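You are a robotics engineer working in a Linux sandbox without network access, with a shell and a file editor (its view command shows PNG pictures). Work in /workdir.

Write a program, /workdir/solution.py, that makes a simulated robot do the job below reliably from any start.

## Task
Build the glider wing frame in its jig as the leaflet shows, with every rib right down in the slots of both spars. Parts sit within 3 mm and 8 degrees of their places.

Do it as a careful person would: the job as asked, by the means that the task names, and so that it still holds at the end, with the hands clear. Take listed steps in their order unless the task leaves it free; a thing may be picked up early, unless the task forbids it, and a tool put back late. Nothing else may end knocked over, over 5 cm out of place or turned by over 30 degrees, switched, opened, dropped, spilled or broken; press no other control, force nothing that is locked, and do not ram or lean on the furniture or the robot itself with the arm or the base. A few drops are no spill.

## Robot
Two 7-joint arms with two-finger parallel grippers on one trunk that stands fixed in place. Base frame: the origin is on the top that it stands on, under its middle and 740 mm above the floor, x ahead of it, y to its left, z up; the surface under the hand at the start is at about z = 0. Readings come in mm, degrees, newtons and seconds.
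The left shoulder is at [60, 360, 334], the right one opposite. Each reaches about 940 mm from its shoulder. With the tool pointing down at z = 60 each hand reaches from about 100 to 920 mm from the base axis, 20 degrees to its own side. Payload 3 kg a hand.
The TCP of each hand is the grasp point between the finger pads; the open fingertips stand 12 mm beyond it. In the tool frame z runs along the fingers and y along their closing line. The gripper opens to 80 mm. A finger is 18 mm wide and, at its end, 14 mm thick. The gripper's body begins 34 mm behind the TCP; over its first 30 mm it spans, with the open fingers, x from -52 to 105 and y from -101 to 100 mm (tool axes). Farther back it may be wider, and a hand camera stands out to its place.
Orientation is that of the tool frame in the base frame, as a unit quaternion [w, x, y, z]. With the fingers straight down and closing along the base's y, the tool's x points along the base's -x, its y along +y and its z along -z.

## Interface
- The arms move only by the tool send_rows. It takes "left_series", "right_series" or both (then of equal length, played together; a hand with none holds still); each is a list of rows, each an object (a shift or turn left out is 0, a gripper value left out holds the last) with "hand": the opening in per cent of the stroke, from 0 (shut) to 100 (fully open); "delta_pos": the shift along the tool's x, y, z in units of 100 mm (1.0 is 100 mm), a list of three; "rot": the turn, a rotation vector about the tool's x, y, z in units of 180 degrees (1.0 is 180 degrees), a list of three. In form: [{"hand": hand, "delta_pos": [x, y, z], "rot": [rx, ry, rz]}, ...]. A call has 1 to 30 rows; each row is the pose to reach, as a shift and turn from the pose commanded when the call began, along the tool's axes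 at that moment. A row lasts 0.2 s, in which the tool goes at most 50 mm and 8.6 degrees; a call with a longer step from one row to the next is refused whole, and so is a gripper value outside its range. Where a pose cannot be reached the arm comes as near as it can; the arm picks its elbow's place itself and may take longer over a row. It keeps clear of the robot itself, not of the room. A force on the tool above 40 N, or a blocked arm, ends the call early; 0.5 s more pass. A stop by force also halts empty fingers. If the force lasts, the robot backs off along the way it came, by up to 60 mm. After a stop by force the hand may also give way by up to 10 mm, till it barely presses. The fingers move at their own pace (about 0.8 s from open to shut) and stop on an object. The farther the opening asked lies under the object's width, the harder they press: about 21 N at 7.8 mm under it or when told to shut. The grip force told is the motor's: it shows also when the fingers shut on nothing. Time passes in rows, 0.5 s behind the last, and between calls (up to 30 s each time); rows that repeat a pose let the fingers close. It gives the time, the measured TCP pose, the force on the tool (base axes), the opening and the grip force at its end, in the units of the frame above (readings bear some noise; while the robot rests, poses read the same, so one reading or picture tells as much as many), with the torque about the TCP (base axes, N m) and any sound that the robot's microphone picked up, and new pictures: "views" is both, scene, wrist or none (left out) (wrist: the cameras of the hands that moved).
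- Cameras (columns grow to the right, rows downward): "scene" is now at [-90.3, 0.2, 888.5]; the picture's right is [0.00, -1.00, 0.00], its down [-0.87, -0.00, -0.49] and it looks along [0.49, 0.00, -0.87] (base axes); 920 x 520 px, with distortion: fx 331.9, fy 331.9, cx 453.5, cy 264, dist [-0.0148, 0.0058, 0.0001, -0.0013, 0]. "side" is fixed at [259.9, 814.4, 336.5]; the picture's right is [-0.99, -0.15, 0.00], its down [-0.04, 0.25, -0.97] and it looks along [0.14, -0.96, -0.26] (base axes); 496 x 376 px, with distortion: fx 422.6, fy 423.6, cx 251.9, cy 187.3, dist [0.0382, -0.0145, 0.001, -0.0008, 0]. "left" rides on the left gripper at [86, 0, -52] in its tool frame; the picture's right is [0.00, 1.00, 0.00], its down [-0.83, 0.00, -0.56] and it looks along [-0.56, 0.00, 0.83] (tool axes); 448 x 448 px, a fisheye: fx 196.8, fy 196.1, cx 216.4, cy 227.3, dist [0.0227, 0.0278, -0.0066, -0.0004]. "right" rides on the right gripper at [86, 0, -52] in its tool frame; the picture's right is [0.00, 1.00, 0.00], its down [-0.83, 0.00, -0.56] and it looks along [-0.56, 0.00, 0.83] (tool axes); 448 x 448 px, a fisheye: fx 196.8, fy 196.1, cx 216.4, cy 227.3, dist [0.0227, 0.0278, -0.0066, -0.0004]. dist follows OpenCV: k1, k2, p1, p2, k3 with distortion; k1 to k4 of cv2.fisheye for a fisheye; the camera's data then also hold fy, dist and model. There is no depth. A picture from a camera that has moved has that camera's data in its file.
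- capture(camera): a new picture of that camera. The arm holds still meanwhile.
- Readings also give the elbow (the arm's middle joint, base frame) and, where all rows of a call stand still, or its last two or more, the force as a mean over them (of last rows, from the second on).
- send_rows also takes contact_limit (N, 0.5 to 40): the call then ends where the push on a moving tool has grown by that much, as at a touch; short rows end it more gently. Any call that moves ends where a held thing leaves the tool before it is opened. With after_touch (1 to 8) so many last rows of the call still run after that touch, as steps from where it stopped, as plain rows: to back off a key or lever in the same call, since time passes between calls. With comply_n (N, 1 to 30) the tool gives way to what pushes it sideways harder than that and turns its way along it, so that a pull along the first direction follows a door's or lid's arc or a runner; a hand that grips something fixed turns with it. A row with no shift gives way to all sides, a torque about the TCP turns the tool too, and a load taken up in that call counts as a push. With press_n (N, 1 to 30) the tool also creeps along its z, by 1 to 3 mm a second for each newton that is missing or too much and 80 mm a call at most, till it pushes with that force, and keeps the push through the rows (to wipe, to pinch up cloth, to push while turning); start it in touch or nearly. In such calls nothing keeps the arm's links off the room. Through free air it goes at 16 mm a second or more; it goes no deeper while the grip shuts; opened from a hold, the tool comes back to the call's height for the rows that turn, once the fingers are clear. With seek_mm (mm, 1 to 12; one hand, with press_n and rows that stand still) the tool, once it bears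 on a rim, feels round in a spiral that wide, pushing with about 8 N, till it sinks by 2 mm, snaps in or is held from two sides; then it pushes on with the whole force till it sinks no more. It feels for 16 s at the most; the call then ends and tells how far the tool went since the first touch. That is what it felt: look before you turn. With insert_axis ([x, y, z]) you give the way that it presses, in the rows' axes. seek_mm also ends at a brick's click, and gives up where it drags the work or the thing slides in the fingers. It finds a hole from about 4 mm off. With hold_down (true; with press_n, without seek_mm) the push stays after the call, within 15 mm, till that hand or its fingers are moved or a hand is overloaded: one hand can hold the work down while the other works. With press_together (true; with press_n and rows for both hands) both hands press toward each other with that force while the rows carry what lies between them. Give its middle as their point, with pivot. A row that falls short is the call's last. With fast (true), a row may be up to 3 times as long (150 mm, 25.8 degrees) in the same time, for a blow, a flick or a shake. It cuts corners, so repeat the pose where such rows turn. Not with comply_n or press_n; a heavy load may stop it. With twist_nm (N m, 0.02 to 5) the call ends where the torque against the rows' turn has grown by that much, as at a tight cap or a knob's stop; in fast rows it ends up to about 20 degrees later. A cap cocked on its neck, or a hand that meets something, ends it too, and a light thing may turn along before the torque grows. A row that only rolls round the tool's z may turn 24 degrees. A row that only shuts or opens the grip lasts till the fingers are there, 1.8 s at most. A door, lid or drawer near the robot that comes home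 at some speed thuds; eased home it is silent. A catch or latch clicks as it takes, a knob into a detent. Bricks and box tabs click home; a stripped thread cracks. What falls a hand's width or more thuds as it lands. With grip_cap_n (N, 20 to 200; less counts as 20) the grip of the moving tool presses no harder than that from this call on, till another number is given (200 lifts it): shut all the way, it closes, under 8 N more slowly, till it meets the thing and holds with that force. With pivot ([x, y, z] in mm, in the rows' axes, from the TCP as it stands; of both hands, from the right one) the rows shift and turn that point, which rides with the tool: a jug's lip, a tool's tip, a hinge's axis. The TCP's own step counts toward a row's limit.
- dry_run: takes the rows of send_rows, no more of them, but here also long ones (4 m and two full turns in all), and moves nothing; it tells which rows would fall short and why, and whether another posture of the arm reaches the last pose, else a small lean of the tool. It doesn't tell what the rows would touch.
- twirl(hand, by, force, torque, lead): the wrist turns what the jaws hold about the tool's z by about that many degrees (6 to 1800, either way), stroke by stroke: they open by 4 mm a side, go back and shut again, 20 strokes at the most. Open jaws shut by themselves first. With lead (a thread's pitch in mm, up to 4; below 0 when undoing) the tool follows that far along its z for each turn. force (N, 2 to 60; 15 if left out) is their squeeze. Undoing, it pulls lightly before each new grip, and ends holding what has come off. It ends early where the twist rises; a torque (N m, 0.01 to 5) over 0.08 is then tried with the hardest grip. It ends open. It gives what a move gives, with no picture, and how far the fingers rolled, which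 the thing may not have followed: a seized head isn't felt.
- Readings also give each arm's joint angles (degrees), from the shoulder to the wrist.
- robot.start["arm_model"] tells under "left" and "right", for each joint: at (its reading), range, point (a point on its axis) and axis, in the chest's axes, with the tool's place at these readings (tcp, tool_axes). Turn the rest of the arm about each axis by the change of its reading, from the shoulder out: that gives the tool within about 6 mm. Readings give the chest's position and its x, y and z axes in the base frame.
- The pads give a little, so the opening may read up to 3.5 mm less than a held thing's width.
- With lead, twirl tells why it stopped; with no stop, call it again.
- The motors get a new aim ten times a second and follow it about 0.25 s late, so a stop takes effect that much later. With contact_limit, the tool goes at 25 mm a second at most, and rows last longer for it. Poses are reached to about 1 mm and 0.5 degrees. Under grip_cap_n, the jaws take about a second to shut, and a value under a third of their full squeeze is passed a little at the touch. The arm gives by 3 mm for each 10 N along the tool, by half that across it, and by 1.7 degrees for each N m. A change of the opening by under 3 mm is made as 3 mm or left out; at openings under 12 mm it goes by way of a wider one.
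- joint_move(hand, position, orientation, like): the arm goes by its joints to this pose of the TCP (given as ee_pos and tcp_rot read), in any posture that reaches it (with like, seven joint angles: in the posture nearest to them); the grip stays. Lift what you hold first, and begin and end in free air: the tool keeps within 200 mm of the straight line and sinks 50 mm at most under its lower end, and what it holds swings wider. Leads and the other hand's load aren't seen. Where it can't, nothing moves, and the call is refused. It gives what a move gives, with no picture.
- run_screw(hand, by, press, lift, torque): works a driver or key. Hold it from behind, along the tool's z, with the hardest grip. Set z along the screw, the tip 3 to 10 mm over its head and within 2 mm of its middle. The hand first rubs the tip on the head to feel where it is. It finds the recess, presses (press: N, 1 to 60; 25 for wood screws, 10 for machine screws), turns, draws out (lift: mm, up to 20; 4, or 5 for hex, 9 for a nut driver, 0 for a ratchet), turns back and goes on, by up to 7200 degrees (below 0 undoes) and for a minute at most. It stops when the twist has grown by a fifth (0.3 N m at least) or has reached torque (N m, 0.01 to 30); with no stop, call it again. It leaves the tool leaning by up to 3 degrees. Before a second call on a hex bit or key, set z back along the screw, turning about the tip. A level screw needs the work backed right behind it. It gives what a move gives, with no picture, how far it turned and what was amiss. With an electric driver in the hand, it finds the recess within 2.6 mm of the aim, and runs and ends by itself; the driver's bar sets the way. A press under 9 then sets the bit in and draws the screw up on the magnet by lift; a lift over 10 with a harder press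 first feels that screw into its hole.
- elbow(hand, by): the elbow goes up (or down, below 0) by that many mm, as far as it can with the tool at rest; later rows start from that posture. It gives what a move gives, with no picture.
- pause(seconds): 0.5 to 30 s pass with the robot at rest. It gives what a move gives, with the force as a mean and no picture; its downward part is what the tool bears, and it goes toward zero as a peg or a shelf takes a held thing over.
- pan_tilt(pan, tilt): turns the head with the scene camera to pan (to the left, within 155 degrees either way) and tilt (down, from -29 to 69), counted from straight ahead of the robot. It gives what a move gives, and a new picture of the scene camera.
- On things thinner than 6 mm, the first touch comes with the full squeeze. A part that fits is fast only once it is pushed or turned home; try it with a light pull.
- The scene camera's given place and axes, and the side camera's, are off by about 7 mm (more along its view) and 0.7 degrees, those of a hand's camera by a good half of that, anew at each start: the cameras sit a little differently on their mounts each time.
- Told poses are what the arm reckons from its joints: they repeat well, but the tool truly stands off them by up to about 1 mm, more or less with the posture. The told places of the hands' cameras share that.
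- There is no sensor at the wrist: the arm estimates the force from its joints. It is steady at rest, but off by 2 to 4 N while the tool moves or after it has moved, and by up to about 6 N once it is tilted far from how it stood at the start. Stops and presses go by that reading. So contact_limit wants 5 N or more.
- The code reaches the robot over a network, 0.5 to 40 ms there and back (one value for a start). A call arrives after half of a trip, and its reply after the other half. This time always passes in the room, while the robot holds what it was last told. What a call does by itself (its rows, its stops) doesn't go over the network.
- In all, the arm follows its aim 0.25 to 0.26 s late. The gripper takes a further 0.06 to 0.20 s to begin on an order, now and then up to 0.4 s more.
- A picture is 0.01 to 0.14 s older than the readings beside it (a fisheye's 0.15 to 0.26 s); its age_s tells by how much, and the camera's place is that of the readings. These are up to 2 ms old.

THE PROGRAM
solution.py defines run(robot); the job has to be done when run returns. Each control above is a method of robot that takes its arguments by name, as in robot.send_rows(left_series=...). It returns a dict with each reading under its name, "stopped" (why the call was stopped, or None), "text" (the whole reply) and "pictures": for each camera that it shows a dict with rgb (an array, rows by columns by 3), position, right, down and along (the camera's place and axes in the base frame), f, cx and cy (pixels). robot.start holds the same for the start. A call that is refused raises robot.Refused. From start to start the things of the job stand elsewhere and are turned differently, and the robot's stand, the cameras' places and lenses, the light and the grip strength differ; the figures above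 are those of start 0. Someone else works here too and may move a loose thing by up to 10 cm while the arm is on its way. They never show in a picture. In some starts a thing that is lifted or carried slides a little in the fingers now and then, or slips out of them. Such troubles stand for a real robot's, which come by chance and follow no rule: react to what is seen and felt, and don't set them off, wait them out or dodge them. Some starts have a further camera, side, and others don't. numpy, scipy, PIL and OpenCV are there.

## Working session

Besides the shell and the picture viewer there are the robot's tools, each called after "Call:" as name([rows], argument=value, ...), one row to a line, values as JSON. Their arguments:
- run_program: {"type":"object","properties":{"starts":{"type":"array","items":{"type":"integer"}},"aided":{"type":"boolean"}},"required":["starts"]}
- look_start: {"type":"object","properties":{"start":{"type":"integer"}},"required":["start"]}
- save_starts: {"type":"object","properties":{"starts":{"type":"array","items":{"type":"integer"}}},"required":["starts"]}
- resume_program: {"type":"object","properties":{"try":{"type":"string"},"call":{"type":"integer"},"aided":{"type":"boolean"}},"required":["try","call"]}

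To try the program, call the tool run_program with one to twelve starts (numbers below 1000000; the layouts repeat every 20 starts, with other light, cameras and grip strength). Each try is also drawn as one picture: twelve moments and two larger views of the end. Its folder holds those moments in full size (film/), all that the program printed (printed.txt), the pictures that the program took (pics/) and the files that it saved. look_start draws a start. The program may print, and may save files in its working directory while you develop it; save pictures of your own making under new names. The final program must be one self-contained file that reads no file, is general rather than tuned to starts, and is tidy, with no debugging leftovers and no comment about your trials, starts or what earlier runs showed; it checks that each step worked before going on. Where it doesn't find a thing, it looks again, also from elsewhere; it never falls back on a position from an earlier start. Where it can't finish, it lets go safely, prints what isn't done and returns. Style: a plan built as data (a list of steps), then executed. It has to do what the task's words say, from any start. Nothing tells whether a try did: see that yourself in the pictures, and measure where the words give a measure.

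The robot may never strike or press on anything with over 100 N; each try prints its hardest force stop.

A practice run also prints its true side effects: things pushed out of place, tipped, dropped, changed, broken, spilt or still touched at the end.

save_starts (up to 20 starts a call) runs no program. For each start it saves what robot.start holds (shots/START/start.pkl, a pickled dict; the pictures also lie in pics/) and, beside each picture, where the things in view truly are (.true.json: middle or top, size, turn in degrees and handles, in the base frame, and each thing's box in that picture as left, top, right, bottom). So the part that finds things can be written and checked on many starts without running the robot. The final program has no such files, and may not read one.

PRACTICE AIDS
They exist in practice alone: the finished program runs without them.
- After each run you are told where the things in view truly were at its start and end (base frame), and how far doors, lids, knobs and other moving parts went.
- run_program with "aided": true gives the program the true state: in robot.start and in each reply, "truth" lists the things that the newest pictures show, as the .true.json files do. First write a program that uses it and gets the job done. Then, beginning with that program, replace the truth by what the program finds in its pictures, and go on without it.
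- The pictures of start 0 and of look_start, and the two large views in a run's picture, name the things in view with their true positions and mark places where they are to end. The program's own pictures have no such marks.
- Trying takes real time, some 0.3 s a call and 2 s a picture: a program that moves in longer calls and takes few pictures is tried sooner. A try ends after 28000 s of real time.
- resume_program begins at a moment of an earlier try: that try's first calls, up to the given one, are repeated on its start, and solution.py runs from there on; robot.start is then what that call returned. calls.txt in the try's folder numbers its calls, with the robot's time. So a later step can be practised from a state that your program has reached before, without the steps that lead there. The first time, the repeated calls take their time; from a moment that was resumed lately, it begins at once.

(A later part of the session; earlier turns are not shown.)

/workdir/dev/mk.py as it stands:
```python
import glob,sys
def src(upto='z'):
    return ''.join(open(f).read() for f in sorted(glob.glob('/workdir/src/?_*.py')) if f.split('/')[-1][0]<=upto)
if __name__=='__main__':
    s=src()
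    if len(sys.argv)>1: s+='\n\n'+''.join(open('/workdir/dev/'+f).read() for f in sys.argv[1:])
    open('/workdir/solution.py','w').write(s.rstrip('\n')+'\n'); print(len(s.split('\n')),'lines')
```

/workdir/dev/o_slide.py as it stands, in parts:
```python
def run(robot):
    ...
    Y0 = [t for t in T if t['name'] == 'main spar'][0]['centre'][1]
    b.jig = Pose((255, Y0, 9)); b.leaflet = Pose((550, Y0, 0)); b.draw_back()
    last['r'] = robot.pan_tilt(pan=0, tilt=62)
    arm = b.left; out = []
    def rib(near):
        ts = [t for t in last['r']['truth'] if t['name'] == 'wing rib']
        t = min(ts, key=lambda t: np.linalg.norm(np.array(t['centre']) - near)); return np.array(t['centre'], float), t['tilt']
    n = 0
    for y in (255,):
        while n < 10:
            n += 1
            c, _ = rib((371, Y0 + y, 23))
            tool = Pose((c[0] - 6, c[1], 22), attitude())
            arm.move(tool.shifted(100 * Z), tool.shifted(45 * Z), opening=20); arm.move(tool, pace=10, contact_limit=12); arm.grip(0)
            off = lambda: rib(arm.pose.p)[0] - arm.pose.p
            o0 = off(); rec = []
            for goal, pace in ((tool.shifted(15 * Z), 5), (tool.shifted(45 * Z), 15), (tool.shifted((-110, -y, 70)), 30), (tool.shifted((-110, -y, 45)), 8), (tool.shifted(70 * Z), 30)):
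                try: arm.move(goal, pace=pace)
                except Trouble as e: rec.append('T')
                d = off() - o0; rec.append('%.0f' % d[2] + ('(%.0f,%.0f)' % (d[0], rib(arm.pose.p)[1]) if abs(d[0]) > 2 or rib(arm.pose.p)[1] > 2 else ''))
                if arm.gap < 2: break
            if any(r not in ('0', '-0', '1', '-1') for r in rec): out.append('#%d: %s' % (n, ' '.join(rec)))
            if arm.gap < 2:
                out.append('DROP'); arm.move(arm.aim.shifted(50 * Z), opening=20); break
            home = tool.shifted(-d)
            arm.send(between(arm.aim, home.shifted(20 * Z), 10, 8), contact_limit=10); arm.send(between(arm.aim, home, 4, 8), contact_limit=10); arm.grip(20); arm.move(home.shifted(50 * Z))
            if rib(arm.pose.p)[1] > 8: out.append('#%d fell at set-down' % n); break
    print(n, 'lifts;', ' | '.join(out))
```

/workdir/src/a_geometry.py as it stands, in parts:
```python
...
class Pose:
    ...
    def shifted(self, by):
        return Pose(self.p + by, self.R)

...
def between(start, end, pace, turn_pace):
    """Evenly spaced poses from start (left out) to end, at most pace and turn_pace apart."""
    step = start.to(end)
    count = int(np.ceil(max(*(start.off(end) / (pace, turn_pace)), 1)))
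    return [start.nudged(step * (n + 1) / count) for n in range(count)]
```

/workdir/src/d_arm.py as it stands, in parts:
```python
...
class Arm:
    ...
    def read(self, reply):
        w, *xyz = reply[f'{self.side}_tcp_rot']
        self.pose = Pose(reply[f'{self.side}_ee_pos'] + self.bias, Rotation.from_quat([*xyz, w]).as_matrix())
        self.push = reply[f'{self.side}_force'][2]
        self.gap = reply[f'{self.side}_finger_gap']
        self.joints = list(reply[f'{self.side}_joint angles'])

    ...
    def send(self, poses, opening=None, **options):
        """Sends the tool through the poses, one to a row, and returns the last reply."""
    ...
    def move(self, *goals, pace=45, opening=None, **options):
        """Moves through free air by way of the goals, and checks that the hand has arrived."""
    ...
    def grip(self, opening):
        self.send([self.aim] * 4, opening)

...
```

Call:
run_program(starts=[22,24,26,28,29,30,31,32,33,34,35,36], aided=true)

```text
start 22: the program crashed; ended at 106 s after 69 calls; force stops 1, the hardest at 86 N; side effects: wg balsa is still touched; picture: runs/045_start22/film.png
truly, at the start (base frame, mm): main spar middle [521.0, -105.0, 20.0], turned -90.0 degrees; rear spar middle [485.0, -105.0, 17.0], turned -90.0 degrees; wing rib middle [367.0, 240.0, 22.0], turned -90.0 degrees; wing rib middle [375.0, 195.0, 24.0], turned -90.0 degrees; wing rib middle [371.0, 150.0, 23.0], turned -90.0 degrees; wing rib middle [371.0, -360.0, 23.0], turned -90.0 degrees; wing rib middle [367.0, -405.0, 22.0], turned -90.0 degrees; wing rib middle [375.0, -450.0, 24.0], turned -90.0 degrees; carbon tube middle [449.0, -105.0, 14.0], turned -90.0 degrees; servo saddle middle [582.0, -460.0, 20.0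], turned -132.0 degrees; leaflet middle [644.0, -97.0, 133.0], turned -91.0 degrees; balsa carton middle [500.0, 370.0, 30.0], turned 0.0 degrees; film carton middle [500.0, -580.0, 30.0], turned -180.0 degrees
truly, at the end (base frame, mm): main spar middle [521.0, -105.0, 20.0], turned -90.0 degrees; rear spar middle [485.0, -105.0, 17.0], turned -90.0 degrees; wing rib middle [367.0, 240.0, 22.0], turned -90.0 degrees; wing rib middle [328.0, 49.0, 12.0], turned -63.0 degrees; wing rib middle [360.0, 107.0, 15.0], turned -89.0 degrees; wing rib middle [371.0, -360.0, 23.0], turned -90.0 degrees; wing rib middle [367.0, -405.0, 22.0], turned -90.0 degrees; wing rib middle [375.0, -450.0, 24.0], turned -90.0 degrees; carbon tube middle [449.0, -105.0, 14.0], turned -90.0 degrees; servo saddle middle [582.0, -460.0, 20.0], turned -132.0 degrees; balsa carton middle [500.0, 370.0, 30.0], turned 0.0 degrees; film carton middle [500.0, -580.0, 30.0], turned -180.0 degrees; clip-in motor middle [376.0, 616.0, 35.0], turned -90.0 degrees; leaflet middle [644.0, -97.0, 133.0], turned -91.0 degrees; clip-in motor middle [524.0, 616.0, 35.0], turned -90.0 degrees
Traceback (most recent call last):
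  File "solution.py", line 1289, in run
    arm.move(tool.shifted(100 * Z), tool.shifted(45 * Z), opening=20); arm.move(tool, pace=12); arm.grip(0)
                                                                       ~~~~~~~~^^^^^^^^^^^^^^^
  File "solution.py", line 664, in move
    raise Trouble(f'the {self.side} hand did not arrive ({stopped or "out of reach"})')
<run_path>.Trouble: the left hand did not arrive (stopped in row 4 (left hand): the force on the tool passed its limit at 86 N (the readings are from after the stop); the commanded pose is now the measured one)

start 24: the program ran to its end; ended at 177 s after 112 calls; force stops 0; side effects: none; picture: runs/045_start24/film.png
truly, at the start (base frame, mm): main spar middle [521.0, -55.0, 20.0], turned -90.0 degrees; rear spar middle [485.0, -55.0, 17.0], turned -90.0 degrees; wing rib middle [367.0, 290.0, 22.0], turned -90.0 degrees; wing rib middle [375.0, 245.0, 24.0], turned -90.0 degrees; wing rib middle [371.0, 200.0, 23.0], turned -90.0 degrees; wing rib middle [371.0, -310.0, 23.0], turned -90.0 degrees; wing rib middle [367.0, -355.0, 22.0], turned -90.0 degrees; wing rib middle [375.0, -400.0, 24.0], turned -90.0 degrees; carbon tube middle [449.0, -55.0, 14.0], turned -90.0 degrees; servo saddle middle [674.0, -320.0, 20.0], turned 94.0 degrees; leaflet middle [645.0, -64.0, 133.0], turned -88.0 degrees; film carton middle [500.0, -530.0, 30.0], turned -180.0 degrees; balsa carton middle [500.0, 420.0, 30.0], turned 0.0 degrees
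truly, at the end (base frame, mm): main spar middle [521.0, -55.0, 20.0], turned -90.0 degrees; rear spar middle [485.0, -55.0, 17.0], turned -90.0 degrees; wing rib middle [367.0, 290.0, 22.0], turned -90.0 degrees; wing rib middle [380.0, 249.0, 24.0], turned -90.0 degrees; wing rib middle [356.0, 152.0, 8.0], turned -90.0 degrees; wing rib middle [371.0, -310.0, 23.0], turned -90.0 degrees; wing rib middle [367.0, -355.0, 22.0], turned -90.0 degrees; wing rib middle [375.0, -400.0, 24.0], turned -90.0 degrees; carbon tube middle [449.0, -55.0, 14.0], turned -90.0 degrees; servo saddle middle [674.0, -320.0, 20.0], turned 94.0 degrees; balsa carton middle [500.0, 420.0, 30.0], turned 0.0 degrees; film carton middle [500.0, -530.0, 30.0], turned -180.0 degrees; leaflet middle [645.0, -64.0, 133.0], turned -88.0 degrees; clip-in motor middle [376.0, 666.0, 35.0], turned -90.0 degrees
10 lifts; #3: -1 -0 T -70(26,70) | DROP | #10: -0 T -45(6,16) | DROP

start 26: the program crashed; ended at 151 s after 93 calls; force stops 1, the hardest at 137 N; side effects: wg balsa is still touched; picture: runs/045_start26/film.png
truly, at the start (base frame, mm): main spar middle [521.0, -55.0, 20.0], turned -90.0 degrees; rear spar middle [485.0, -55.0, 17.0], turned -90.0 degrees; wing rib middle [367.0, 290.0, 22.0], turned -90.0 degrees; wing rib middle [375.0, 245.0, 24.0], turned -90.0 degrees; wing rib middle [371.0, 200.0, 23.0], turned -90.0 degrees; wing rib middle [371.0, -310.0, 23.0], turned -90.0 degrees; wing rib middle [367.0, -355.0, 22.0], turned -90.0 degrees; wing rib middle [375.0, -400.0, 24.0], turned -90.0 degrees; carbon tube middle [449.0, -55.0, 14.0], turned -90.0 degrees; servo saddle middle [548.0, -368.0, 20.0], turned 46.0 degrees; leaflet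 middle [652.0, -93.0, 133.0], turned -91.0 degrees; film carton middle [500.0, -530.0, 30.0], turned -180.0 degrees; balsa carton middle [500.0, 420.0, 30.0], turned 0.0 degrees
truly, at the end (base frame, mm): main spar middle [521.0, -55.0, 20.0], turned -90.0 degrees; rear spar middle [485.0, -55.0, 17.0], turned -90.0 degrees; wing rib middle [367.0, 290.0, 22.0], turned -90.0 degrees; wing rib middle [320.0, 98.0, 12.0], turned -113.0 degrees; wing rib middle [363.0, 174.0, 15.0], turned -87.0 degrees; wing rib middle [371.0, -310.0, 23.0], turned -90.0 degrees; wing rib middle [367.0, -355.0, 22.0], turned -90.0 degrees; wing rib middle [375.0, -400.0, 24.0], turned -90.0 degrees; carbon tube middle [449.0, -55.0, 14.0], turned -90.0 degrees; servo saddle middle [548.0, -368.0, 20.0], turned 46.0 degrees; balsa carton middle [500.0, 420.0, 30.0], turned 0.0 degrees; film carton middle [500.0, -530.0, 30.0], turned -180.0 degrees; leaflet middle [652.0, -93.0, 133.0], turned -91.0 degrees; clip-in motor middle [376.0, 666.0, 35.0], turned -90.0 degrees; clip-in motor middle [524.0, 666.0, 35.0], turned -90.0 degrees
Traceback (most recent call last):
  File "solution.py", line 1289, in run
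    arm.move(tool.shifted(100 * Z), tool.shifted(45 * Z), opening=20); arm.move(tool, pace=12); arm.grip(0)
                                                                       ~~~~~~~~^^^^^^^^^^^^^^^
  File "solution.py", line 664, in move
    raise Trouble(f'the {self.side} hand did not arrive ({stopped or "out of reach"})')
<run_path>.Trouble: the left hand did not arrive (stopped in row 4 (left hand): the force on the tool passed its limit at 137 N (the readings are from after the stop); the commanded pose is now the measured one)

start 28: the program ran to its end; ended at 191 s after 123 calls; force stops 0; side effects: none; picture: runs/045_start28/film.png
truly, at the start (base frame, mm): main spar middle [521.0, -105.0, 20.0], turned -90.0 degrees; rear spar middle [485.0, -105.0, 17.0], turned -90.0 degrees; wing rib middle [367.0, 240.0, 22.0], turned -90.0 degrees; wing rib middle [375.0, 195.0, 24.0], turned -90.0 degrees; wing rib middle [371.0, 150.0, 23.0], turned -90.0 degrees; wing rib middle [371.0, -360.0, 23.0], turned -90.0 degrees; wing rib middle [367.0, -405.0, 22.0], turned -90.0 degrees; wing rib middle [375.0, -450.0, 24.0], turned -90.0 degrees; carbon tube middle [449.0, -105.0, 14.0], turned -90.0 degrees; servo saddle middle [624.0, -374.0, 20.0], turned -41.0 degrees; film carton middle [500.0, -580.0, 30.0], turned -180.0 degrees; leaflet middle [637.0, -94.0, 133.0], turned -91.0 degrees; balsa carton middle [500.0, 370.0, 30.0], turned 0.0 degrees
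truly, at the end (base frame, mm): main spar middle [521.0, -105.0, 20.0], turned -90.0 degrees; rear spar middle [485.0, -105.0, 17.0], turned -90.0 degrees; wing rib middle [367.0, 240.0, 22.0], turned -90.0 degrees; wing rib middle [375.0, 195.0, 24.0], turned -90.0 degrees; wing rib middle [368.0, 149.0, 23.0], turned -90.0 degrees; wing rib middle [371.0, -360.0, 23.0], turned -90.0 degrees; wing rib middle [367.0, -405.0, 22.0], turned -90.0 degrees; wing rib middle [375.0, -450.0, 24.0], turned -90.0 degrees; carbon tube middle [449.0, -105.0, 14.0], turned -90.0 degrees; servo saddle middle [624.0, -374.0, 20.0], turned -41.0 degrees; balsa carton middle [500.0, 370.0, 30.0], turned 0.0 degrees; film carton middle [500.0, -580.0, 30.0], turned -180.0 degrees; leaflet middle [637.0, -94.0, 133.0], turned -91.0 degrees
10 lifts; #3: -12 -12 -19(0,3) -19(0,3) -18

start 29: the program ran to its end; ended at 195 s after 123 calls; force stops 1, the hardest at 40 N; side effects: none; picture: runs/045_start29/film.png
truly, at the start (base frame, mm): main spar middle [521.0, -55.0, 20.0], turned -90.0 degrees; rear spar middle [485.0, -55.0, 17.0], turned -90.0 degrees; wing rib middle [367.0, 290.0, 22.0], turned -90.0 degrees; wing rib middle [375.0, 245.0, 24.0], turned -90.0 degrees; wing rib middle [371.0, 200.0, 23.0], turned -90.0 degrees; wing rib middle [371.0, -310.0, 23.0], turned -90.0 degrees; wing rib middle [367.0, -355.0, 22.0], turned -90.0 degrees; wing rib middle [375.0, -400.0, 24.0], turned -90.0 degrees; carbon tube middle [449.0, -55.0, 14.0], turned -90.0 degrees; servo saddle middle [610.0, -389.0, 20.0], turned -179.0 degrees; leaflet middle [647.0, -55.0, 133.0], turned -90.0 degrees; balsa carton middle [500.0, 420.0, 30.0], turned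 0.0 degrees
truly, at the end (base frame, mm): main spar middle [521.0, -55.0, 20.0], turned -90.0 degrees; rear spar middle [485.0, -55.0, 17.0], turned -90.0 degrees; wing rib middle [367.0, 290.0, 22.0], turned -90.0 degrees; wing rib middle [375.0, 245.0, 24.0], turned -90.0 degrees; wing rib middle [369.0, 200.0, 23.0], turned -90.0 degrees; wing rib middle [371.0, -310.0, 23.0], turned -90.0 degrees; wing rib middle [367.0, -355.0, 22.0], turned -90.0 degrees; wing rib middle [375.0, -400.0, 24.0], turned -90.0 degrees; carbon tube middle [449.0, -55.0, 14.0], turned -90.0 degrees; servo saddle middle [610.0, -389.0, 20.0], turned -179.0 degrees; balsa carton middle [500.0, 420.0, 30.0], turned 0.0 degrees; film carton middle [500.0, -530.0, 30.0], turned 180.0 degrees; leaflet middle [647.0, -55.0, 133.0], turned -90.0 degrees
10 lifts; #2: -12(-0,3) -13(-0,3) -13(-0,4) -13(-0,4) -14(-1,4)

start 30: the program ran to its end; ended at 190 s after 120 calls; force stops 0; side effects: none; picture: runs/045_start30/film.png
truly, at the start (base frame, mm): main spar middle [521.0, -55.0, 20.0], turned -90.0 degrees; rear spar middle [485.0, -55.0, 17.0], turned -90.0 degrees; wing rib middle [367.0, 290.0, 22.0], turned -90.0 degrees; wing rib middle [375.0, 245.0, 24.0], turned -90.0 degrees; wing rib middle [371.0, 200.0, 23.0], turned -90.0 degrees; wing rib middle [371.0, -310.0, 23.0], turned -90.0 degrees; wing rib middle [367.0, -355.0, 22.0], turned -90.0 degrees; wing rib middle [375.0, -400.0, 24.0], turned -90.0 degrees; carbon tube middle [449.0, -55.0, 14.0], turned -90.0 degrees; servo saddle middle [674.0, -317.0, 20.0], turned 159.0 degrees; leaflet middle [641.0, -30.0, 133.0], turned -90.0 degrees; balsa carton middle [500.0, 420.0, 30.0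], turned 0.0 degrees; film carton middle [500.0, -530.0, 30.0], turned 180.0 degrees
truly, at the end (base frame, mm): main spar middle [521.0, -55.0, 20.0], turned -90.0 degrees; rear spar middle [485.0, -55.0, 17.0], turned -90.0 degrees; wing rib middle [367.0, 290.0, 22.0], turned -90.0 degrees; wing rib middle [375.0, 245.0, 24.0], turned -90.0 degrees; wing rib middle [279.0, -39.0, 12.0], turned -60.0 degrees; wing rib middle [371.0, -310.0, 23.0], turned -90.0 degrees; wing rib middle [367.0, -355.0, 22.0], turned -90.0 degrees; wing rib middle [375.0, -400.0, 24.0], turned -90.0 degrees; carbon tube middle [449.0, -55.0, 14.0], turned -90.0 degrees; servo saddle middle [674.0, -317.0, 20.0], turned 159.0 degrees; balsa carton middle [500.0, 420.0, 30.0], turned 0.0 degrees; film carton middle [500.0, -530.0, 30.0], turned 180.0 degrees; leaflet middle [641.0, -30.0, 133.0], turned -90.0 degrees; clip-in motor middle [376.0, 666.0, 35.0], turned -90.0 degrees; clip-in motor middle [525.0, 666.0, 35.0], turned -90.0 degrees
10 lifts; #7: -0 0 -0 -0 T -64(-15,90) | DROP

start 31: the program crashed; ended at 157 s after 101 calls; force stops 1, the hardest at 53 N; side effects: wg rib orange0 is still touched; picture: runs/045_start31/film.png
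truly, at the start (base frame, mm): main spar middle [521.0, -55.0, 20.0], turned -90.0 degrees; rear spar middle [485.0, -55.0, 17.0], turned -90.0 degrees; wing rib middle [367.0, 290.0, 22.0], turned -90.0 degrees; wing rib middle [375.0, 245.0, 24.0], turned -90.0 degrees; wing rib middle [371.0, 200.0, 23.0], turned -90.0 degrees; wing rib middle [371.0, -310.0, 23.0], turned -90.0 degrees; wing rib middle [367.0, -355.0, 22.0], turned -90.0 degrees; wing rib middle [375.0, -400.0, 24.0], turned -90.0 degrees; carbon tube middle [441.0, -55.0, 14.0], turned -94.0 degrees; servo saddle middle [626.0, -336.0, 20.0], turned -71.0 degrees; leaflet middle [651.0, -62.0, 133.0], turned -90.0 degrees; balsa carton middle [500.0, 420.0, 30.0], turned 0.0 degrees; film carton middle [500.0, -530.0, 30.0], turned -180.0 degrees
truly, at the end (base frame, mm): main spar middle [521.0, -55.0, 20.0], turned -90.0 degrees; rear spar middle [485.0, -55.0, 17.0], turned -90.0 degrees; wing rib middle [367.0, 290.0, 22.0], turned -90.0 degrees; wing rib middle [375.0, 245.0, 23.0], turned -90.0 degrees; wing rib middle [372.0, 224.0, 13.0], turned 87.0 degrees; wing rib middle [371.0, -310.0, 23.0], turned -90.0 degrees; wing rib middle [367.0, -355.0, 22.0], turned -90.0 degrees; wing rib middle [375.0, -400.0, 24.0], turned -90.0 degrees; carbon tube middle [441.0, -55.0, 14.0], turned -94.0 degrees; servo saddle middle [626.0, -336.0, 20.0], turned -71.0 degrees; balsa carton middle [500.0, 420.0, 30.0], turned 0.0 degrees; film carton middle [500.0, -530.0, 30.0], turned -180.0 degrees; leaflet middle [651.0, -62.0, 133.0], turned -90.0 degrees; clip-in motor middle [376.0, 666.0, 35.0], turned -90.0 degrees
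Traceback (most recent call last):
  File "solution.py", line 1289, in run
    arm.move(tool.shifted(100 * Z), tool.shifted(45 * Z), opening=20); arm.move(tool, pace=12); arm.grip(0)
                                                                       ~~~~~~~~^^^^^^^^^^^^^^^
  File "solution.py", line 664, in move
    raise Trouble(f'the {self.side} hand did not arrive ({stopped or "out of reach"})')
<run_path>.Trouble: the left hand did not arrive (stopped in row 3 (left hand): the force on the tool passed its limit at 53 N (the readings are from after the stop); the commanded pose is now the measured one)

start 32: the program ran to its end; ended at 185 s after 117 calls; force stops 0; side effects: none; picture: runs/045_start32/film.png
truly, at the start (base frame, mm): main spar middle [521.0, -55.0, 20.0], turned -90.0 degrees; rear spar middle [485.0, -55.0, 17.0], turned -90.0 degrees; wing rib middle [367.0, 290.0, 22.0], turned -90.0 degrees; wing rib middle [375.0, 245.0, 24.0], turned -90.0 degrees; wing rib middle [371.0, 200.0, 23.0], turned -90.0 degrees; wing rib middle [371.0, -310.0, 23.0], turned -90.0 degrees; wing rib middle [367.0, -355.0, 22.0], turned -90.0 degrees; wing rib middle [375.0, -400.0, 24.0], turned -90.0 degrees; carbon tube middle [432.0, -41.0, 10.0], turned -91.0 degrees; servo saddle middle [617.0, -382.0, 20.0], turned 124.0 degrees; leaflet middle [642.0, -68.0, 133.0], turned -90.0 degrees; balsa carton middle [500.0, 420.0, 30.0], turned 0.0 degrees; film carton middle [500.0, -530.0, 30.0], turned -180.0 degrees
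truly, at the end (base frame, mm): main spar middle [521.0, -55.0, 20.0], turned -90.0 degrees; rear spar middle [485.0, -55.0, 17.0], turned -90.0 degrees; wing rib middle [367.0, 290.0, 22.0], turned -90.0 degrees; wing rib middle [376.0, 246.0, 24.0], turned -90.0 degrees; wing rib middle [374.0, 163.0, 3.0], turned -125.0 degrees; wing rib middle [371.0, -310.0, 23.0], turned -90.0 degrees; wing rib middle [367.0, -355.0, 22.0], turned -90.0 degrees; wing rib middle [375.0, -400.0, 24.0], turned -90.0 degrees; carbon tube middle [432.0, -41.0, 10.0], turned -91.0 degrees; servo saddle middle [617.0, -382.0, 20.0], turned 124.0 degrees; balsa carton middle [500.0, 420.0, 30.0], turned 0.0 degrees; film carton middle [500.0, -530.0, 30.0], turned -180.0 degrees; leaflet middle [642.0, -68.0, 133.0], turned -90.0 degrees; clip-in motor middle [376.0, 666.0, 35.0], turned -90.0 degrees; clip-in motor middle [524.0, 666.0, 35.0], turned -90.0 degrees
10 lifts; #2: -14 -14 -15 -14 -15 | #6: -12 T -44(5,0) | DROP

start 33: the program ran to its end; ended at 192 s after 123 calls; force stops 0; side effects: none; picture: runs/045_start33/film.png
truly, at the start (base frame, mm): main spar middle [521.0, -55.0, 20.0], turned -90.0 degrees; rear spar middle [485.0, -55.0, 17.0], turned -90.0 degrees; wing rib middle [367.0, 290.0, 22.0], turned -90.0 degrees; wing rib middle [375.0, 245.0, 24.0], turned -90.0 degrees; wing rib middle [371.0, 200.0, 23.0], turned -90.0 degrees; wing rib middle [371.0, -310.0, 23.0], turned -90.0 degrees; wing rib middle [367.0, -355.0, 22.0], turned -90.0 degrees; wing rib middle [375.0, -400.0, 24.0], turned -90.0 degrees; carbon tube middle [449.0, -55.0, 14.0], turned -90.0 degrees; servo saddle middle [632.0, -327.0, 20.0], turned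 85.0 degrees; leaflet middle [647.0, -55.0, 133.0], turned -90.0 degrees; film carton middle [500.0, -530.0, 30.0], turned 180.0 degrees; balsa carton middle [500.0, 420.0, 30.0], turned 0.0 degrees
truly, at the end (base frame, mm): main spar middle [521.0, -55.0, 20.0], turned -90.0 degrees; rear spar middle [485.0, -55.0, 17.0], turned -90.0 degrees; wing rib middle [367.0, 290.0, 22.0], turned -90.0 degrees; wing rib middle [375.0, 245.0, 24.0], turned -90.0 degrees; wing rib middle [373.0, 200.0, 23.0], turned -90.0 degrees; wing rib middle [371.0, -310.0, 23.0], turned -90.0 degrees; wing rib middle [367.0, -355.0, 22.0], turned -90.0 degrees; wing rib middle [375.0, -400.0, 24.0], turned -90.0 degrees; carbon tube middle [449.0, -55.0, 14.0], turned -90.0 degrees; servo saddle middle [632.0, -327.0, 20.0], turned 85.0 degrees; balsa carton middle [500.0, 420.0, 30.0], turned 0.0 degrees; film carton middle [500.0, -530.0, 30.0], turned 180.0 degrees; leaflet middle [647.0, -55.0, 133.0], turned -90.0 degrees
10 lifts;

start 34: the program crashed; ended at 164 s after 103 calls; force stops 1, the hardest at 109 N; side effects: none; picture: runs/045_start34/film.png
truly, at the start (base frame, mm): main spar middle [521.0, -105.0, 20.0], turned -90.0 degrees; rear spar middle [485.0, -105.0, 17.0], turned -90.0 degrees; wing rib middle [367.0, 240.0, 22.0], turned -90.0 degrees; wing rib middle [375.0, 195.0, 24.0], turned -90.0 degrees; wing rib middle [371.0, 150.0, 23.0], turned -90.0 degrees; wing rib middle [371.0, -360.0, 23.0], turned -90.0 degrees; wing rib middle [367.0, -405.0, 22.0], turned -90.0 degrees; wing rib middle [375.0, -450.0, 24.0], turned -90.0 degrees; carbon tube middle [449.0, -105.0, 14.0], turned -90.0 degrees; servo saddle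 middle [611.0, -416.0, 20.0], turned -13.0 degrees; leaflet middle [647.0, -105.0, 133.0], turned -90.0 degrees; balsa carton middle [500.0, 370.0, 30.0], turned 0.0 degrees; film carton middle [500.0, -580.0, 30.0], turned 180.0 degrees
truly, at the end (base frame, mm): main spar middle [521.0, -105.0, 20.0], turned -90.0 degrees; rear spar middle [485.0, -105.0, 17.0], turned -90.0 degrees; wing rib middle [367.0, 240.0, 22.0], turned -90.0 degrees; wing rib middle [269.0, -109.0, 25.0], turned -91.0 degrees; wing rib middle [312.0, -13.0, 12.0], turned -61.0 degrees; wing rib middle [371.0, -360.0, 23.0], turned -90.0 degrees; wing rib middle [367.0, -405.0, 22.0], turned -90.0 degrees; wing rib middle [375.0, -450.0, 24.0], turned -90.0 degrees; carbon tube middle [449.0, -105.0, 14.0], turned -90.0 degrees; servo saddle middle [611.0, -416.0, 20.0], turned -13.0 degrees; balsa carton middle [500.0, 370.0, 30.0], turned 0.0 degrees; film carton middle [500.0, -580.0, 30.0], turned 180.0 degrees; clip-in motor middle [376.0, 616.0, 35.0], turned -90.0 degrees; leaflet middle [647.0, -105.0, 133.0], turned -90.0 degrees; clip-in motor middle [524.0, 616.0, 35.0], turned -90.0 degrees
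Traceback (most recent call last):
  File "solution.py", line 1289, in run
    arm.move(tool.shifted(100 * Z), tool.shifted(45 * Z), opening=20); arm.move(tool, pace=12); arm.grip(0)
                                                                       ~~~~~~~~^^^^^^^^^^^^^^^
  File "solution.py", line 664, in move
    raise Trouble(f'the {self.side} hand did not arrive ({stopped or "out of reach"})')
<run_path>.Trouble: the left hand did not arrive (stopped in row 4 (left hand): the force on the tool passed its limit at 109 N (the readings are from after the stop); the commanded pose is now the measured one)

start 35: the program crashed; ended at 191 s after 120 calls; force stops 0; side effects: none; picture: runs/045_start35/film.png
truly, at the start (base frame, mm): main spar middle [521.0, -55.0, 20.0], turned -90.0 degrees; rear spar middle [485.0, -55.0, 17.0], turned -90.0 degrees; wing rib middle [367.0, 290.0, 22.0], turned -90.0 degrees; wing rib middle [375.0, 245.0, 24.0], turned -90.0 degrees; wing rib middle [371.0, 200.0, 23.0], turned -90.0 degrees; wing rib middle [371.0, -310.0, 23.0], turned -90.0 degrees; wing rib middle [367.0, -355.0, 22.0], turned -90.0 degrees; wing rib middle [375.0, -400.0, 24.0], turned -90.0 degrees; carbon tube middle [449.0, -55.0, 14.0], turned -90.0 degrees; servo saddle middle [640.0, -330.0, 20.0], turned 147.0 degrees; balsa carton middle [500.0, 420.0, 30.0], turned 0.0 degrees; leaflet middle [647.0, -55.0, 133.0], turned -90.0 degrees; film carton middle [500.0, -530.0, 30.0], turned 180.0 degrees
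truly, at the end (base frame, mm): main spar middle [521.0, -55.0, 20.0], turned -90.0 degrees; rear spar middle [485.0, -55.0, 17.0], turned -90.0 degrees; wing rib middle [367.0, 290.0, 22.0], turned -90.0 degrees; wing rib middle [375.0, 245.0, 24.0], turned -90.0 degrees; wing rib middle [371.0, 200.0, 23.0], turned -90.0 degrees; wing rib middle [371.0, -310.0, 23.0], turned -90.0 degrees; wing rib middle [367.0, -355.0, 22.0], turned -90.0 degrees; wing rib middle [375.0, -400.0, 24.0], turned -90.0 degrees; carbon tube middle [449.0, -55.0, 14.0], turned -90.0 degrees; servo saddle middle [640.0, -330.0, 20.0], turned 147.0 degrees; balsa carton middle [500.0, 420.0, 30.0], turned 0.0 degrees; film carton middle [500.0, -530.0, 30.0], turned 180.0 degrees; leaflet middle [647.0, -55.0, 133.0], turned -90.0 degrees
Traceback (most recent call last):
  File "solution.py", line 1301, in run
    arm.move(home.shifted(20 * Z), pace=15); arm.send(between(arm.aim, home, 4, 8), contact_limit=10); arm.grip(20); arm.move(home.shifted(50 * Z))
    ~~~~~~~~^^^^^^^^^^^^^^^^^^^^^^^^^^^^^^^
  File "solution.py", line 664, in move
    raise Trouble(f'the {self.side} hand did not arrive ({stopped or "out of reach"})')
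<run_path>.Trouble: the left hand did not arrive (stopped in row 3 (left hand): the held thing left the tool; the commanded pose is now the measured one)

start 36: the program crashed; ended at 143 s after 89 calls; force stops 1, the hardest at 84 N; side effects: wg rib orange0 is still touched; picture: runs/045_start36/film.png
truly, at the start (base frame, mm): main spar middle [521.0, -55.0, 20.0], turned -90.0 degrees; rear spar middle [485.0, -55.0, 17.0], turned -90.0 degrees; wing rib middle [367.0, 290.0, 22.0], turned -90.0 degrees; wing rib middle [375.0, 245.0, 24.0], turned -90.0 degrees; wing rib middle [371.0, 200.0, 23.0], turned -90.0 degrees; wing rib middle [371.0, -310.0, 23.0], turned -90.0 degrees; wing rib middle [367.0, -355.0, 22.0], turned -90.0 degrees; wing rib middle [375.0, -400.0, 24.0], turned -90.0 degrees; carbon tube middle [449.0, -55.0, 14.0], turned -90.0 degrees; servo saddle middle [446.0, -261.0, 20.0], turned 1.0 degrees; leaflet middle [647.0, -55.0, 133.0], turned -90.0 degrees; balsa carton middle [500.0, 420.0, 30.0], turned 0.0 degrees; film carton middle [500.0, -530.0, 30.0], turned -180.0 degrees
truly, at the end (base frame, mm): main spar middle [521.0, -55.0, 20.0], turned -90.0 degrees; rear spar middle [485.0, -55.0, 17.0], turned -90.0 degrees; wing rib middle [367.0, 290.0, 22.0], turned -90.0 degrees; wing rib middle [375.0, 245.0, 23.0], turned -90.0 degrees; wing rib middle [368.0, 222.0, 13.0], turned 88.0 degrees; wing rib middle [371.0, -310.0, 23.0], turned -90.0 degrees; wing rib middle [367.0, -355.0, 22.0], turned -90.0 degrees; wing rib middle [375.0, -400.0, 24.0], turned -90.0 degrees; carbon tube middle [449.0, -55.0, 14.0], turned -90.0 degrees; servo saddle middle [446.0, -261.0, 20.0], turned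 1.0 degrees; balsa carton middle [500.0, 420.0, 30.0], turned 0.0 degrees; film carton middle [500.0, -530.0, 30.0], turned -180.0 degrees; leaflet middle [647.0, -55.0, 133.0], turned -90.0 degrees; clip-in motor middle [376.0, 666.0, 35.0], turned -90.0 degrees
Traceback (most recent call last):
  File "solution.py", line 1289, in run
    arm.move(tool.shifted(100 * Z), tool.shifted(45 * Z), opening=20); arm.move(tool, pace=12); arm.grip(0)
                                                                       ~~~~~~~~^^^^^^^^^^^^^^^
  File "solution.py", line 664, in move
    raise Trouble(f'the {self.side} hand did not arrive ({stopped or "out of reach"})')
<run_path>.Trouble: the left hand did not arrive (stopped in row 4 (left hand): the force on the tool passed its limit at 84 N (the readings are from after the stop); the commanded pose is now the measured one)
```

```bash
cd /workdir
python - <<'E'
s=open('/workdir/dev/o_slide.py').read()
s=s.replace("for y in (255, 300, 345):","for y in (255,):").replace("arm.move(tool, pace=12); arm.grip(0)","arm.move(tool, pace=10, contact_limit=12); arm.grip(0)")
s=s.replace("            arm.move(home.shifted(20 * Z), pace=15); arm.send","            arm.send(between(arm.aim, home.shifted(20 * Z), 10, 8), contact_limit=10); arm.send")
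s=s.replace("arm.move(home.shifted(50 * Z))","arm.move(home.shifted(50 * Z))\n            if rib(arm.pose.p)[1] > 8: out.append('#%d fell at set-down' % n); break")
open('/workdir/dev/o_slide.py','w').write(s)
E
python dev/mk.py o_slide.py; for s in 22 26 31 34 35 36; do echo $s; grep -c . runs/045_start$s/calls.txt; done; tail -3 runs/045_start35/calls.txt
```

```text
1304 lines
22
69
26
93
31
101
34
103
35
120
36
89
118 187.5 s send_rows
119 190.0 s send_rows
120 191.2 s send_rows
```

Call:
run_program(starts=[0,8,19,23,25,27], aided=true)

```text
start 0: the program ran to its end; ended at 217 s after 123 calls; force stops 0; side effects: none; picture: runs/046_start0/film.png
truly, at the start (base frame, mm): main spar middle [521.0, -55.0, 20.0], turned -90.0 degrees; rear spar middle [485.0, -55.0, 17.0], turned -90.0 degrees; wing rib middle [367.0, 290.0, 22.0], turned -90.0 degrees; wing rib middle [375.0, 245.0, 24.0], turned -90.0 degrees; wing rib middle [371.0, 200.0, 23.0], turned -90.0 degrees; wing rib middle [371.0, -310.0, 23.0], turned -90.0 degrees; wing rib middle [367.0, -355.0, 22.0], turned -90.0 degrees; wing rib middle [375.0, -400.0, 24.0], turned -90.0 degrees; carbon tube middle [449.0, -55.0, 14.0], turned -90.0 degrees; servo saddle middle [614.0, -390.0, 20.0], turned -166.0 degrees; leaflet middle [649.0, -71.0, 133.0], turned -90.0 degrees; balsa carton middle [500.0, 420.0, 30.0], turned 0.0 degrees; film carton middle [500.0, -530.0, 30.0], turned 180.0 degrees
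truly, at the end (base frame, mm): main spar middle [521.0, -55.0, 20.0], turned -90.0 degrees; rear spar middle [485.0, -55.0, 17.0], turned -90.0 degrees; wing rib middle [367.0, 290.0, 22.0], turned -90.0 degrees; wing rib middle [375.0, 245.0, 24.0], turned -90.0 degrees; wing rib middle [369.0, 199.0, 23.0], turned -90.0 degrees; wing rib middle [371.0, -310.0, 23.0], turned -90.0 degrees; wing rib middle [367.0, -355.0, 22.0], turned -90.0 degrees; wing rib middle [375.0, -400.0, 24.0], turned -90.0 degrees; carbon tube middle [449.0, -55.0, 14.0], turned -90.0 degrees; servo saddle middle [614.0, -390.0, 20.0], turned -166.0 degrees; balsa carton middle [500.0, 420.0, 30.0], turned 0.0 degrees; film carton middle [500.0, -530.0, 30.0], turned 180.0 degrees; leaflet middle [649.0, -71.0, 133.0], turned -90.0 degrees
10 lifts;

start 8: the program ran to its end; ended at 140 s after 81 calls; force stops 0; side effects: none; picture: runs/046_start8/film.png
truly, at the start (base frame, mm): main spar middle [521.0, -105.0, 20.0], turned -90.0 degrees; rear spar middle [485.0, -105.0, 17.0], turned -90.0 degrees; wing rib middle [367.0, 240.0, 22.0], turned -90.0 degrees; wing rib middle [375.0, 195.0, 24.0], turned -90.0 degrees; wing rib middle [371.0, 150.0, 23.0], turned -90.0 degrees; wing rib middle [371.0, -360.0, 23.0], turned -90.0 degrees; wing rib middle [367.0, -405.0, 22.0], turned -90.0 degrees; wing rib middle [375.0, -450.0, 24.0], turned -90.0 degrees; carbon tube middle [449.0, -105.0, 14.0], turned -90.0 degrees; servo saddle middle [624.0, -374.0, 20.0], turned -41.0 degrees; leaflet middle [637.0, -94.0, 133.0], turned -91.0 degrees; balsa carton middle [500.0, 370.0, 30.0], turned 0.0 degrees; film carton middle [500.0, -580.0, 30.0],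 turned -180.0 degrees
truly, at the end (base frame, mm): main spar middle [521.0, -105.0, 20.0], turned -90.0 degrees; rear spar middle [485.0, -105.0, 17.0], turned -90.0 degrees; wing rib middle [367.0, 240.0, 22.0], turned -90.0 degrees; wing rib middle [375.0, 195.0, 24.0], turned -90.0 degrees; wing rib middle [378.0, 150.0, 23.0], turned -90.0 degrees; wing rib middle [371.0, -360.0, 23.0], turned -90.0 degrees; wing rib middle [367.0, -405.0, 22.0], turned -90.0 degrees; wing rib middle [375.0, -450.0, 24.0], turned -90.0 degrees; carbon tube middle [449.0, -105.0, 14.0], turned -90.0 degrees; servo saddle middle [624.0, -374.0, 20.0], turned -41.0 degrees; film carton middle [500.0, -580.0, 30.0], turned -180.0 degrees; balsa carton middle [500.0, 370.0, 30.0], turned 0.0 degrees; leaflet middle [637.0, -94.0, 133.0], turned -91.0 degrees
7 lifts; #7: -0 T -45(4,1) | DROP

start 19: the program ran to its end; ended at 215 s after 123 calls; force stops 1, the hardest at 40 N; side effects: none; picture: runs/046_start19/film.png
truly, at the start (base frame, mm): main spar middle [521.0, -55.0, 20.0], turned -90.0 degrees; rear spar middle [485.0, -55.0, 17.0], turned -90.0 degrees; wing rib middle [367.0, 290.0, 22.0], turned -90.0 degrees; wing rib middle [375.0, 245.0, 24.0], turned -90.0 degrees; wing rib middle [371.0, 200.0, 23.0], turned -90.0 degrees; wing rib middle [371.0, -310.0, 23.0], turned -90.0 degrees; wing rib middle [367.0, -355.0, 22.0], turned -90.0 degrees; wing rib middle [375.0, -400.0, 24.0], turned -90.0 degrees; carbon tube middle [449.0, -55.0, 14.0], turned -90.0 degrees; servo saddle middle [625.0, -228.0, 20.0], turned 13.0 degrees; leaflet middle [647.0, 44.0, 133.0], turned -90.0 degrees; balsa carton middle [500.0, 420.0,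 30.0], turned 0.0 degrees; film carton middle [500.0, -530.0, 30.0], turned -180.0 degrees
truly, at the end (base frame, mm): main spar middle [521.0, -55.0, 20.0], turned -90.0 degrees; rear spar middle [485.0, -55.0, 17.0], turned -90.0 degrees; wing rib middle [367.0, 290.0, 22.0], turned -90.0 degrees; wing rib middle [375.0, 245.0, 24.0], turned -90.0 degrees; wing rib middle [372.0, 199.0, 23.0], turned -90.0 degrees; wing rib middle [371.0, -310.0, 23.0], turned -90.0 degrees; wing rib middle [367.0, -355.0, 22.0], turned -90.0 degrees; wing rib middle [375.0, -400.0, 24.0], turned -90.0 degrees; carbon tube middle [449.0, -55.0, 14.0], turned -90.0 degrees; servo saddle middle [625.0, -228.0, 20.0], turned 13.0 degrees; balsa carton middle [500.0, 420.0, 30.0], turned 0.0 degrees; film carton middle [500.0, -530.0, 30.0], turned -180.0 degrees; leaflet middle [647.0, 44.0, 133.0], turned -90.0 degrees
10 lifts;

start 23: the program ran to its end; ended at 216 s after 123 calls; force stops 0; side effects: none; picture: runs/046_start23/film.png
truly, at the start (base frame, mm): main spar middle [521.0, -55.0, 20.0], turned -90.0 degrees; rear spar middle [485.0, -55.0, 17.0], turned -90.0 degrees; wing rib middle [367.0, 290.0, 22.0], turned -90.0 degrees; wing rib middle [375.0, 245.0, 24.0], turned -90.0 degrees; wing rib middle [371.0, 200.0, 23.0], turned -90.0 degrees; wing rib middle [371.0, -310.0, 23.0], turned -90.0 degrees; wing rib middle [367.0, -355.0, 22.0], turned -90.0 degrees; wing rib middle [375.0, -400.0, 24.0], turned -90.0 degrees; carbon tube middle [449.0, -55.0, 14.0], turned -90.0 degrees; servo saddle middle [651.0, -336.0, 20.0], turned 78.0 degrees; leaflet middle [644.0, -28.0, 133.0], turned -92.0 degrees; film carton middle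 [500.0, -530.0, 30.0], turned -180.0 degrees; balsa carton middle [500.0, 420.0, 30.0], turned 0.0 degrees
truly, at the end (base frame, mm): main spar middle [521.0, -55.0, 20.0], turned -90.0 degrees; rear spar middle [485.0, -55.0, 17.0], turned -90.0 degrees; wing rib middle [367.0, 290.0, 22.0], turned -90.0 degrees; wing rib middle [375.0, 245.0, 24.0], turned -90.0 degrees; wing rib middle [368.0, 201.0, 23.0], turned -90.0 degrees; wing rib middle [371.0, -310.0, 23.0], turned -90.0 degrees; wing rib middle [367.0, -355.0, 22.0], turned -90.0 degrees; wing rib middle [375.0, -400.0, 24.0], turned -90.0 degrees; carbon tube middle [449.0, -55.0, 14.0], turned -90.0 degrees; servo saddle middle [651.0, -336.0, 20.0], turned 78.0 degrees; balsa carton middle [500.0, 420.0, 30.0], turned 0.0 degrees; film carton middle [500.0, -530.0, 30.0], turned -180.0 degrees; leaflet middle [644.0, -28.0, 133.0], turned -92.0 degrees
10 lifts;

start 25: the program ran to its end; ended at 215 s after 123 calls; force stops 0; side effects: none; picture: runs/046_start25/film.png
truly, at the start (base frame, mm): main spar middle [521.0, -55.0, 20.0], turned -90.0 degrees; rear spar middle [485.0, -55.0, 17.0], turned -90.0 degrees; wing rib middle [367.0, 290.0, 22.0], turned -90.0 degrees; wing rib middle [375.0, 245.0, 24.0], turned -90.0 degrees; wing rib middle [371.0, 200.0, 23.0], turned -90.0 degrees; wing rib middle [371.0, -310.0, 23.0], turned -90.0 degrees; wing rib middle [367.0, -355.0, 22.0], turned -90.0 degrees; wing rib middle [375.0, -400.0, 24.0], turned -90.0 degrees; carbon tube middle [449.0, -55.0, 14.0], turned -90.0 degrees; servo saddle middle [674.0, -343.0, 20.0], turned -62.0 degrees; leaflet middle [642.0, -67.0, 133.0], turned -89.0 degrees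; balsa carton middle [500.0, 420.0, 30.0], turned 0.0 degrees; film carton middle [500.0, -530.0, 30.0], turned -180.0 degrees
truly, at the end (base frame, mm): main spar middle [521.0, -55.0, 20.0], turned -90.0 degrees; rear spar middle [485.0, -55.0, 17.0], turned -90.0 degrees; wing rib middle [367.0, 290.0, 22.0], turned -90.0 degrees; wing rib middle [375.0, 245.0, 24.0], turned -90.0 degrees; wing rib middle [371.0, 200.0, 23.0], turned -90.0 degrees; wing rib middle [371.0, -310.0, 23.0], turned -90.0 degrees; wing rib middle [367.0, -355.0, 22.0], turned -90.0 degrees; wing rib middle [375.0, -400.0, 24.0], turned -90.0 degrees; carbon tube middle [449.0, -55.0, 14.0], turned -90.0 degrees; servo saddle middle [674.0, -343.0, 20.0], turned -62.0 degrees; balsa carton middle [500.0, 420.0, 30.0], turned 0.0 degrees; film carton middle [500.0, -530.0, 30.0], turned -180.0 degrees; leaflet middle [642.0, -67.0, 133.0], turned -89.0 degrees
10 lifts;

start 27: the program ran to its end; ended at 217 s after 123 calls; force stops 0; side effects: none; picture: runs/046_start27/film.png
truly, at the start (base frame, mm): main spar middle [521.0, -55.0, 20.0], turned -90.0 degrees; rear spar middle [485.0, -55.0, 17.0], turned -90.0 degrees; wing rib middle [367.0, 290.0, 22.0], turned -90.0 degrees; wing rib middle [375.0, 245.0, 24.0], turned -90.0 degrees; wing rib middle [371.0, 200.0, 23.0], turned -90.0 degrees; wing rib middle [371.0, -310.0, 23.0], turned -90.0 degrees; wing rib middle [367.0, -355.0, 22.0], turned -90.0 degrees; wing rib middle [375.0, -400.0, 24.0], turned -90.0 degrees; carbon tube middle [449.0, -55.0, 14.0], turned -90.0 degrees; servo saddle middle [548.0, -330.0, 20.0], turned 124.0 degrees; leaflet middle [639.0, -59.0, 133.0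], turned -89.0 degrees; balsa carton middle [500.0, 420.0, 30.0], turned 0.0 degrees; film carton middle [500.0, -530.0, 30.0], turned -180.0 degrees
truly, at the end (base frame, mm): main spar middle [521.0, -55.0, 20.0], turned -90.0 degrees; rear spar middle [485.0, -55.0, 17.0], turned -90.0 degrees; wing rib middle [367.0, 290.0, 22.0], turned -90.0 degrees; wing rib middle [375.0, 245.0, 24.0], turned -90.0 degrees; wing rib middle [369.0, 201.0, 23.0], turned -90.0 degrees; wing rib middle [371.0, -310.0, 23.0], turned -90.0 degrees; wing rib middle [367.0, -355.0, 22.0], turned -90.0 degrees; wing rib middle [375.0, -400.0, 24.0], turned -90.0 degrees; carbon tube middle [449.0, -55.0, 14.0], turned -90.0 degrees; servo saddle middle [548.0, -330.0, 20.0], turned 124.0 degrees; balsa carton middle [500.0, 420.0, 30.0], turned 0.0 degrees; film carton middle [500.0, -530.0, 30.0], turned -180.0 degrees; leaflet middle [639.0, -59.0, 133.0], turned -89.0 degrees
10 lifts;
```

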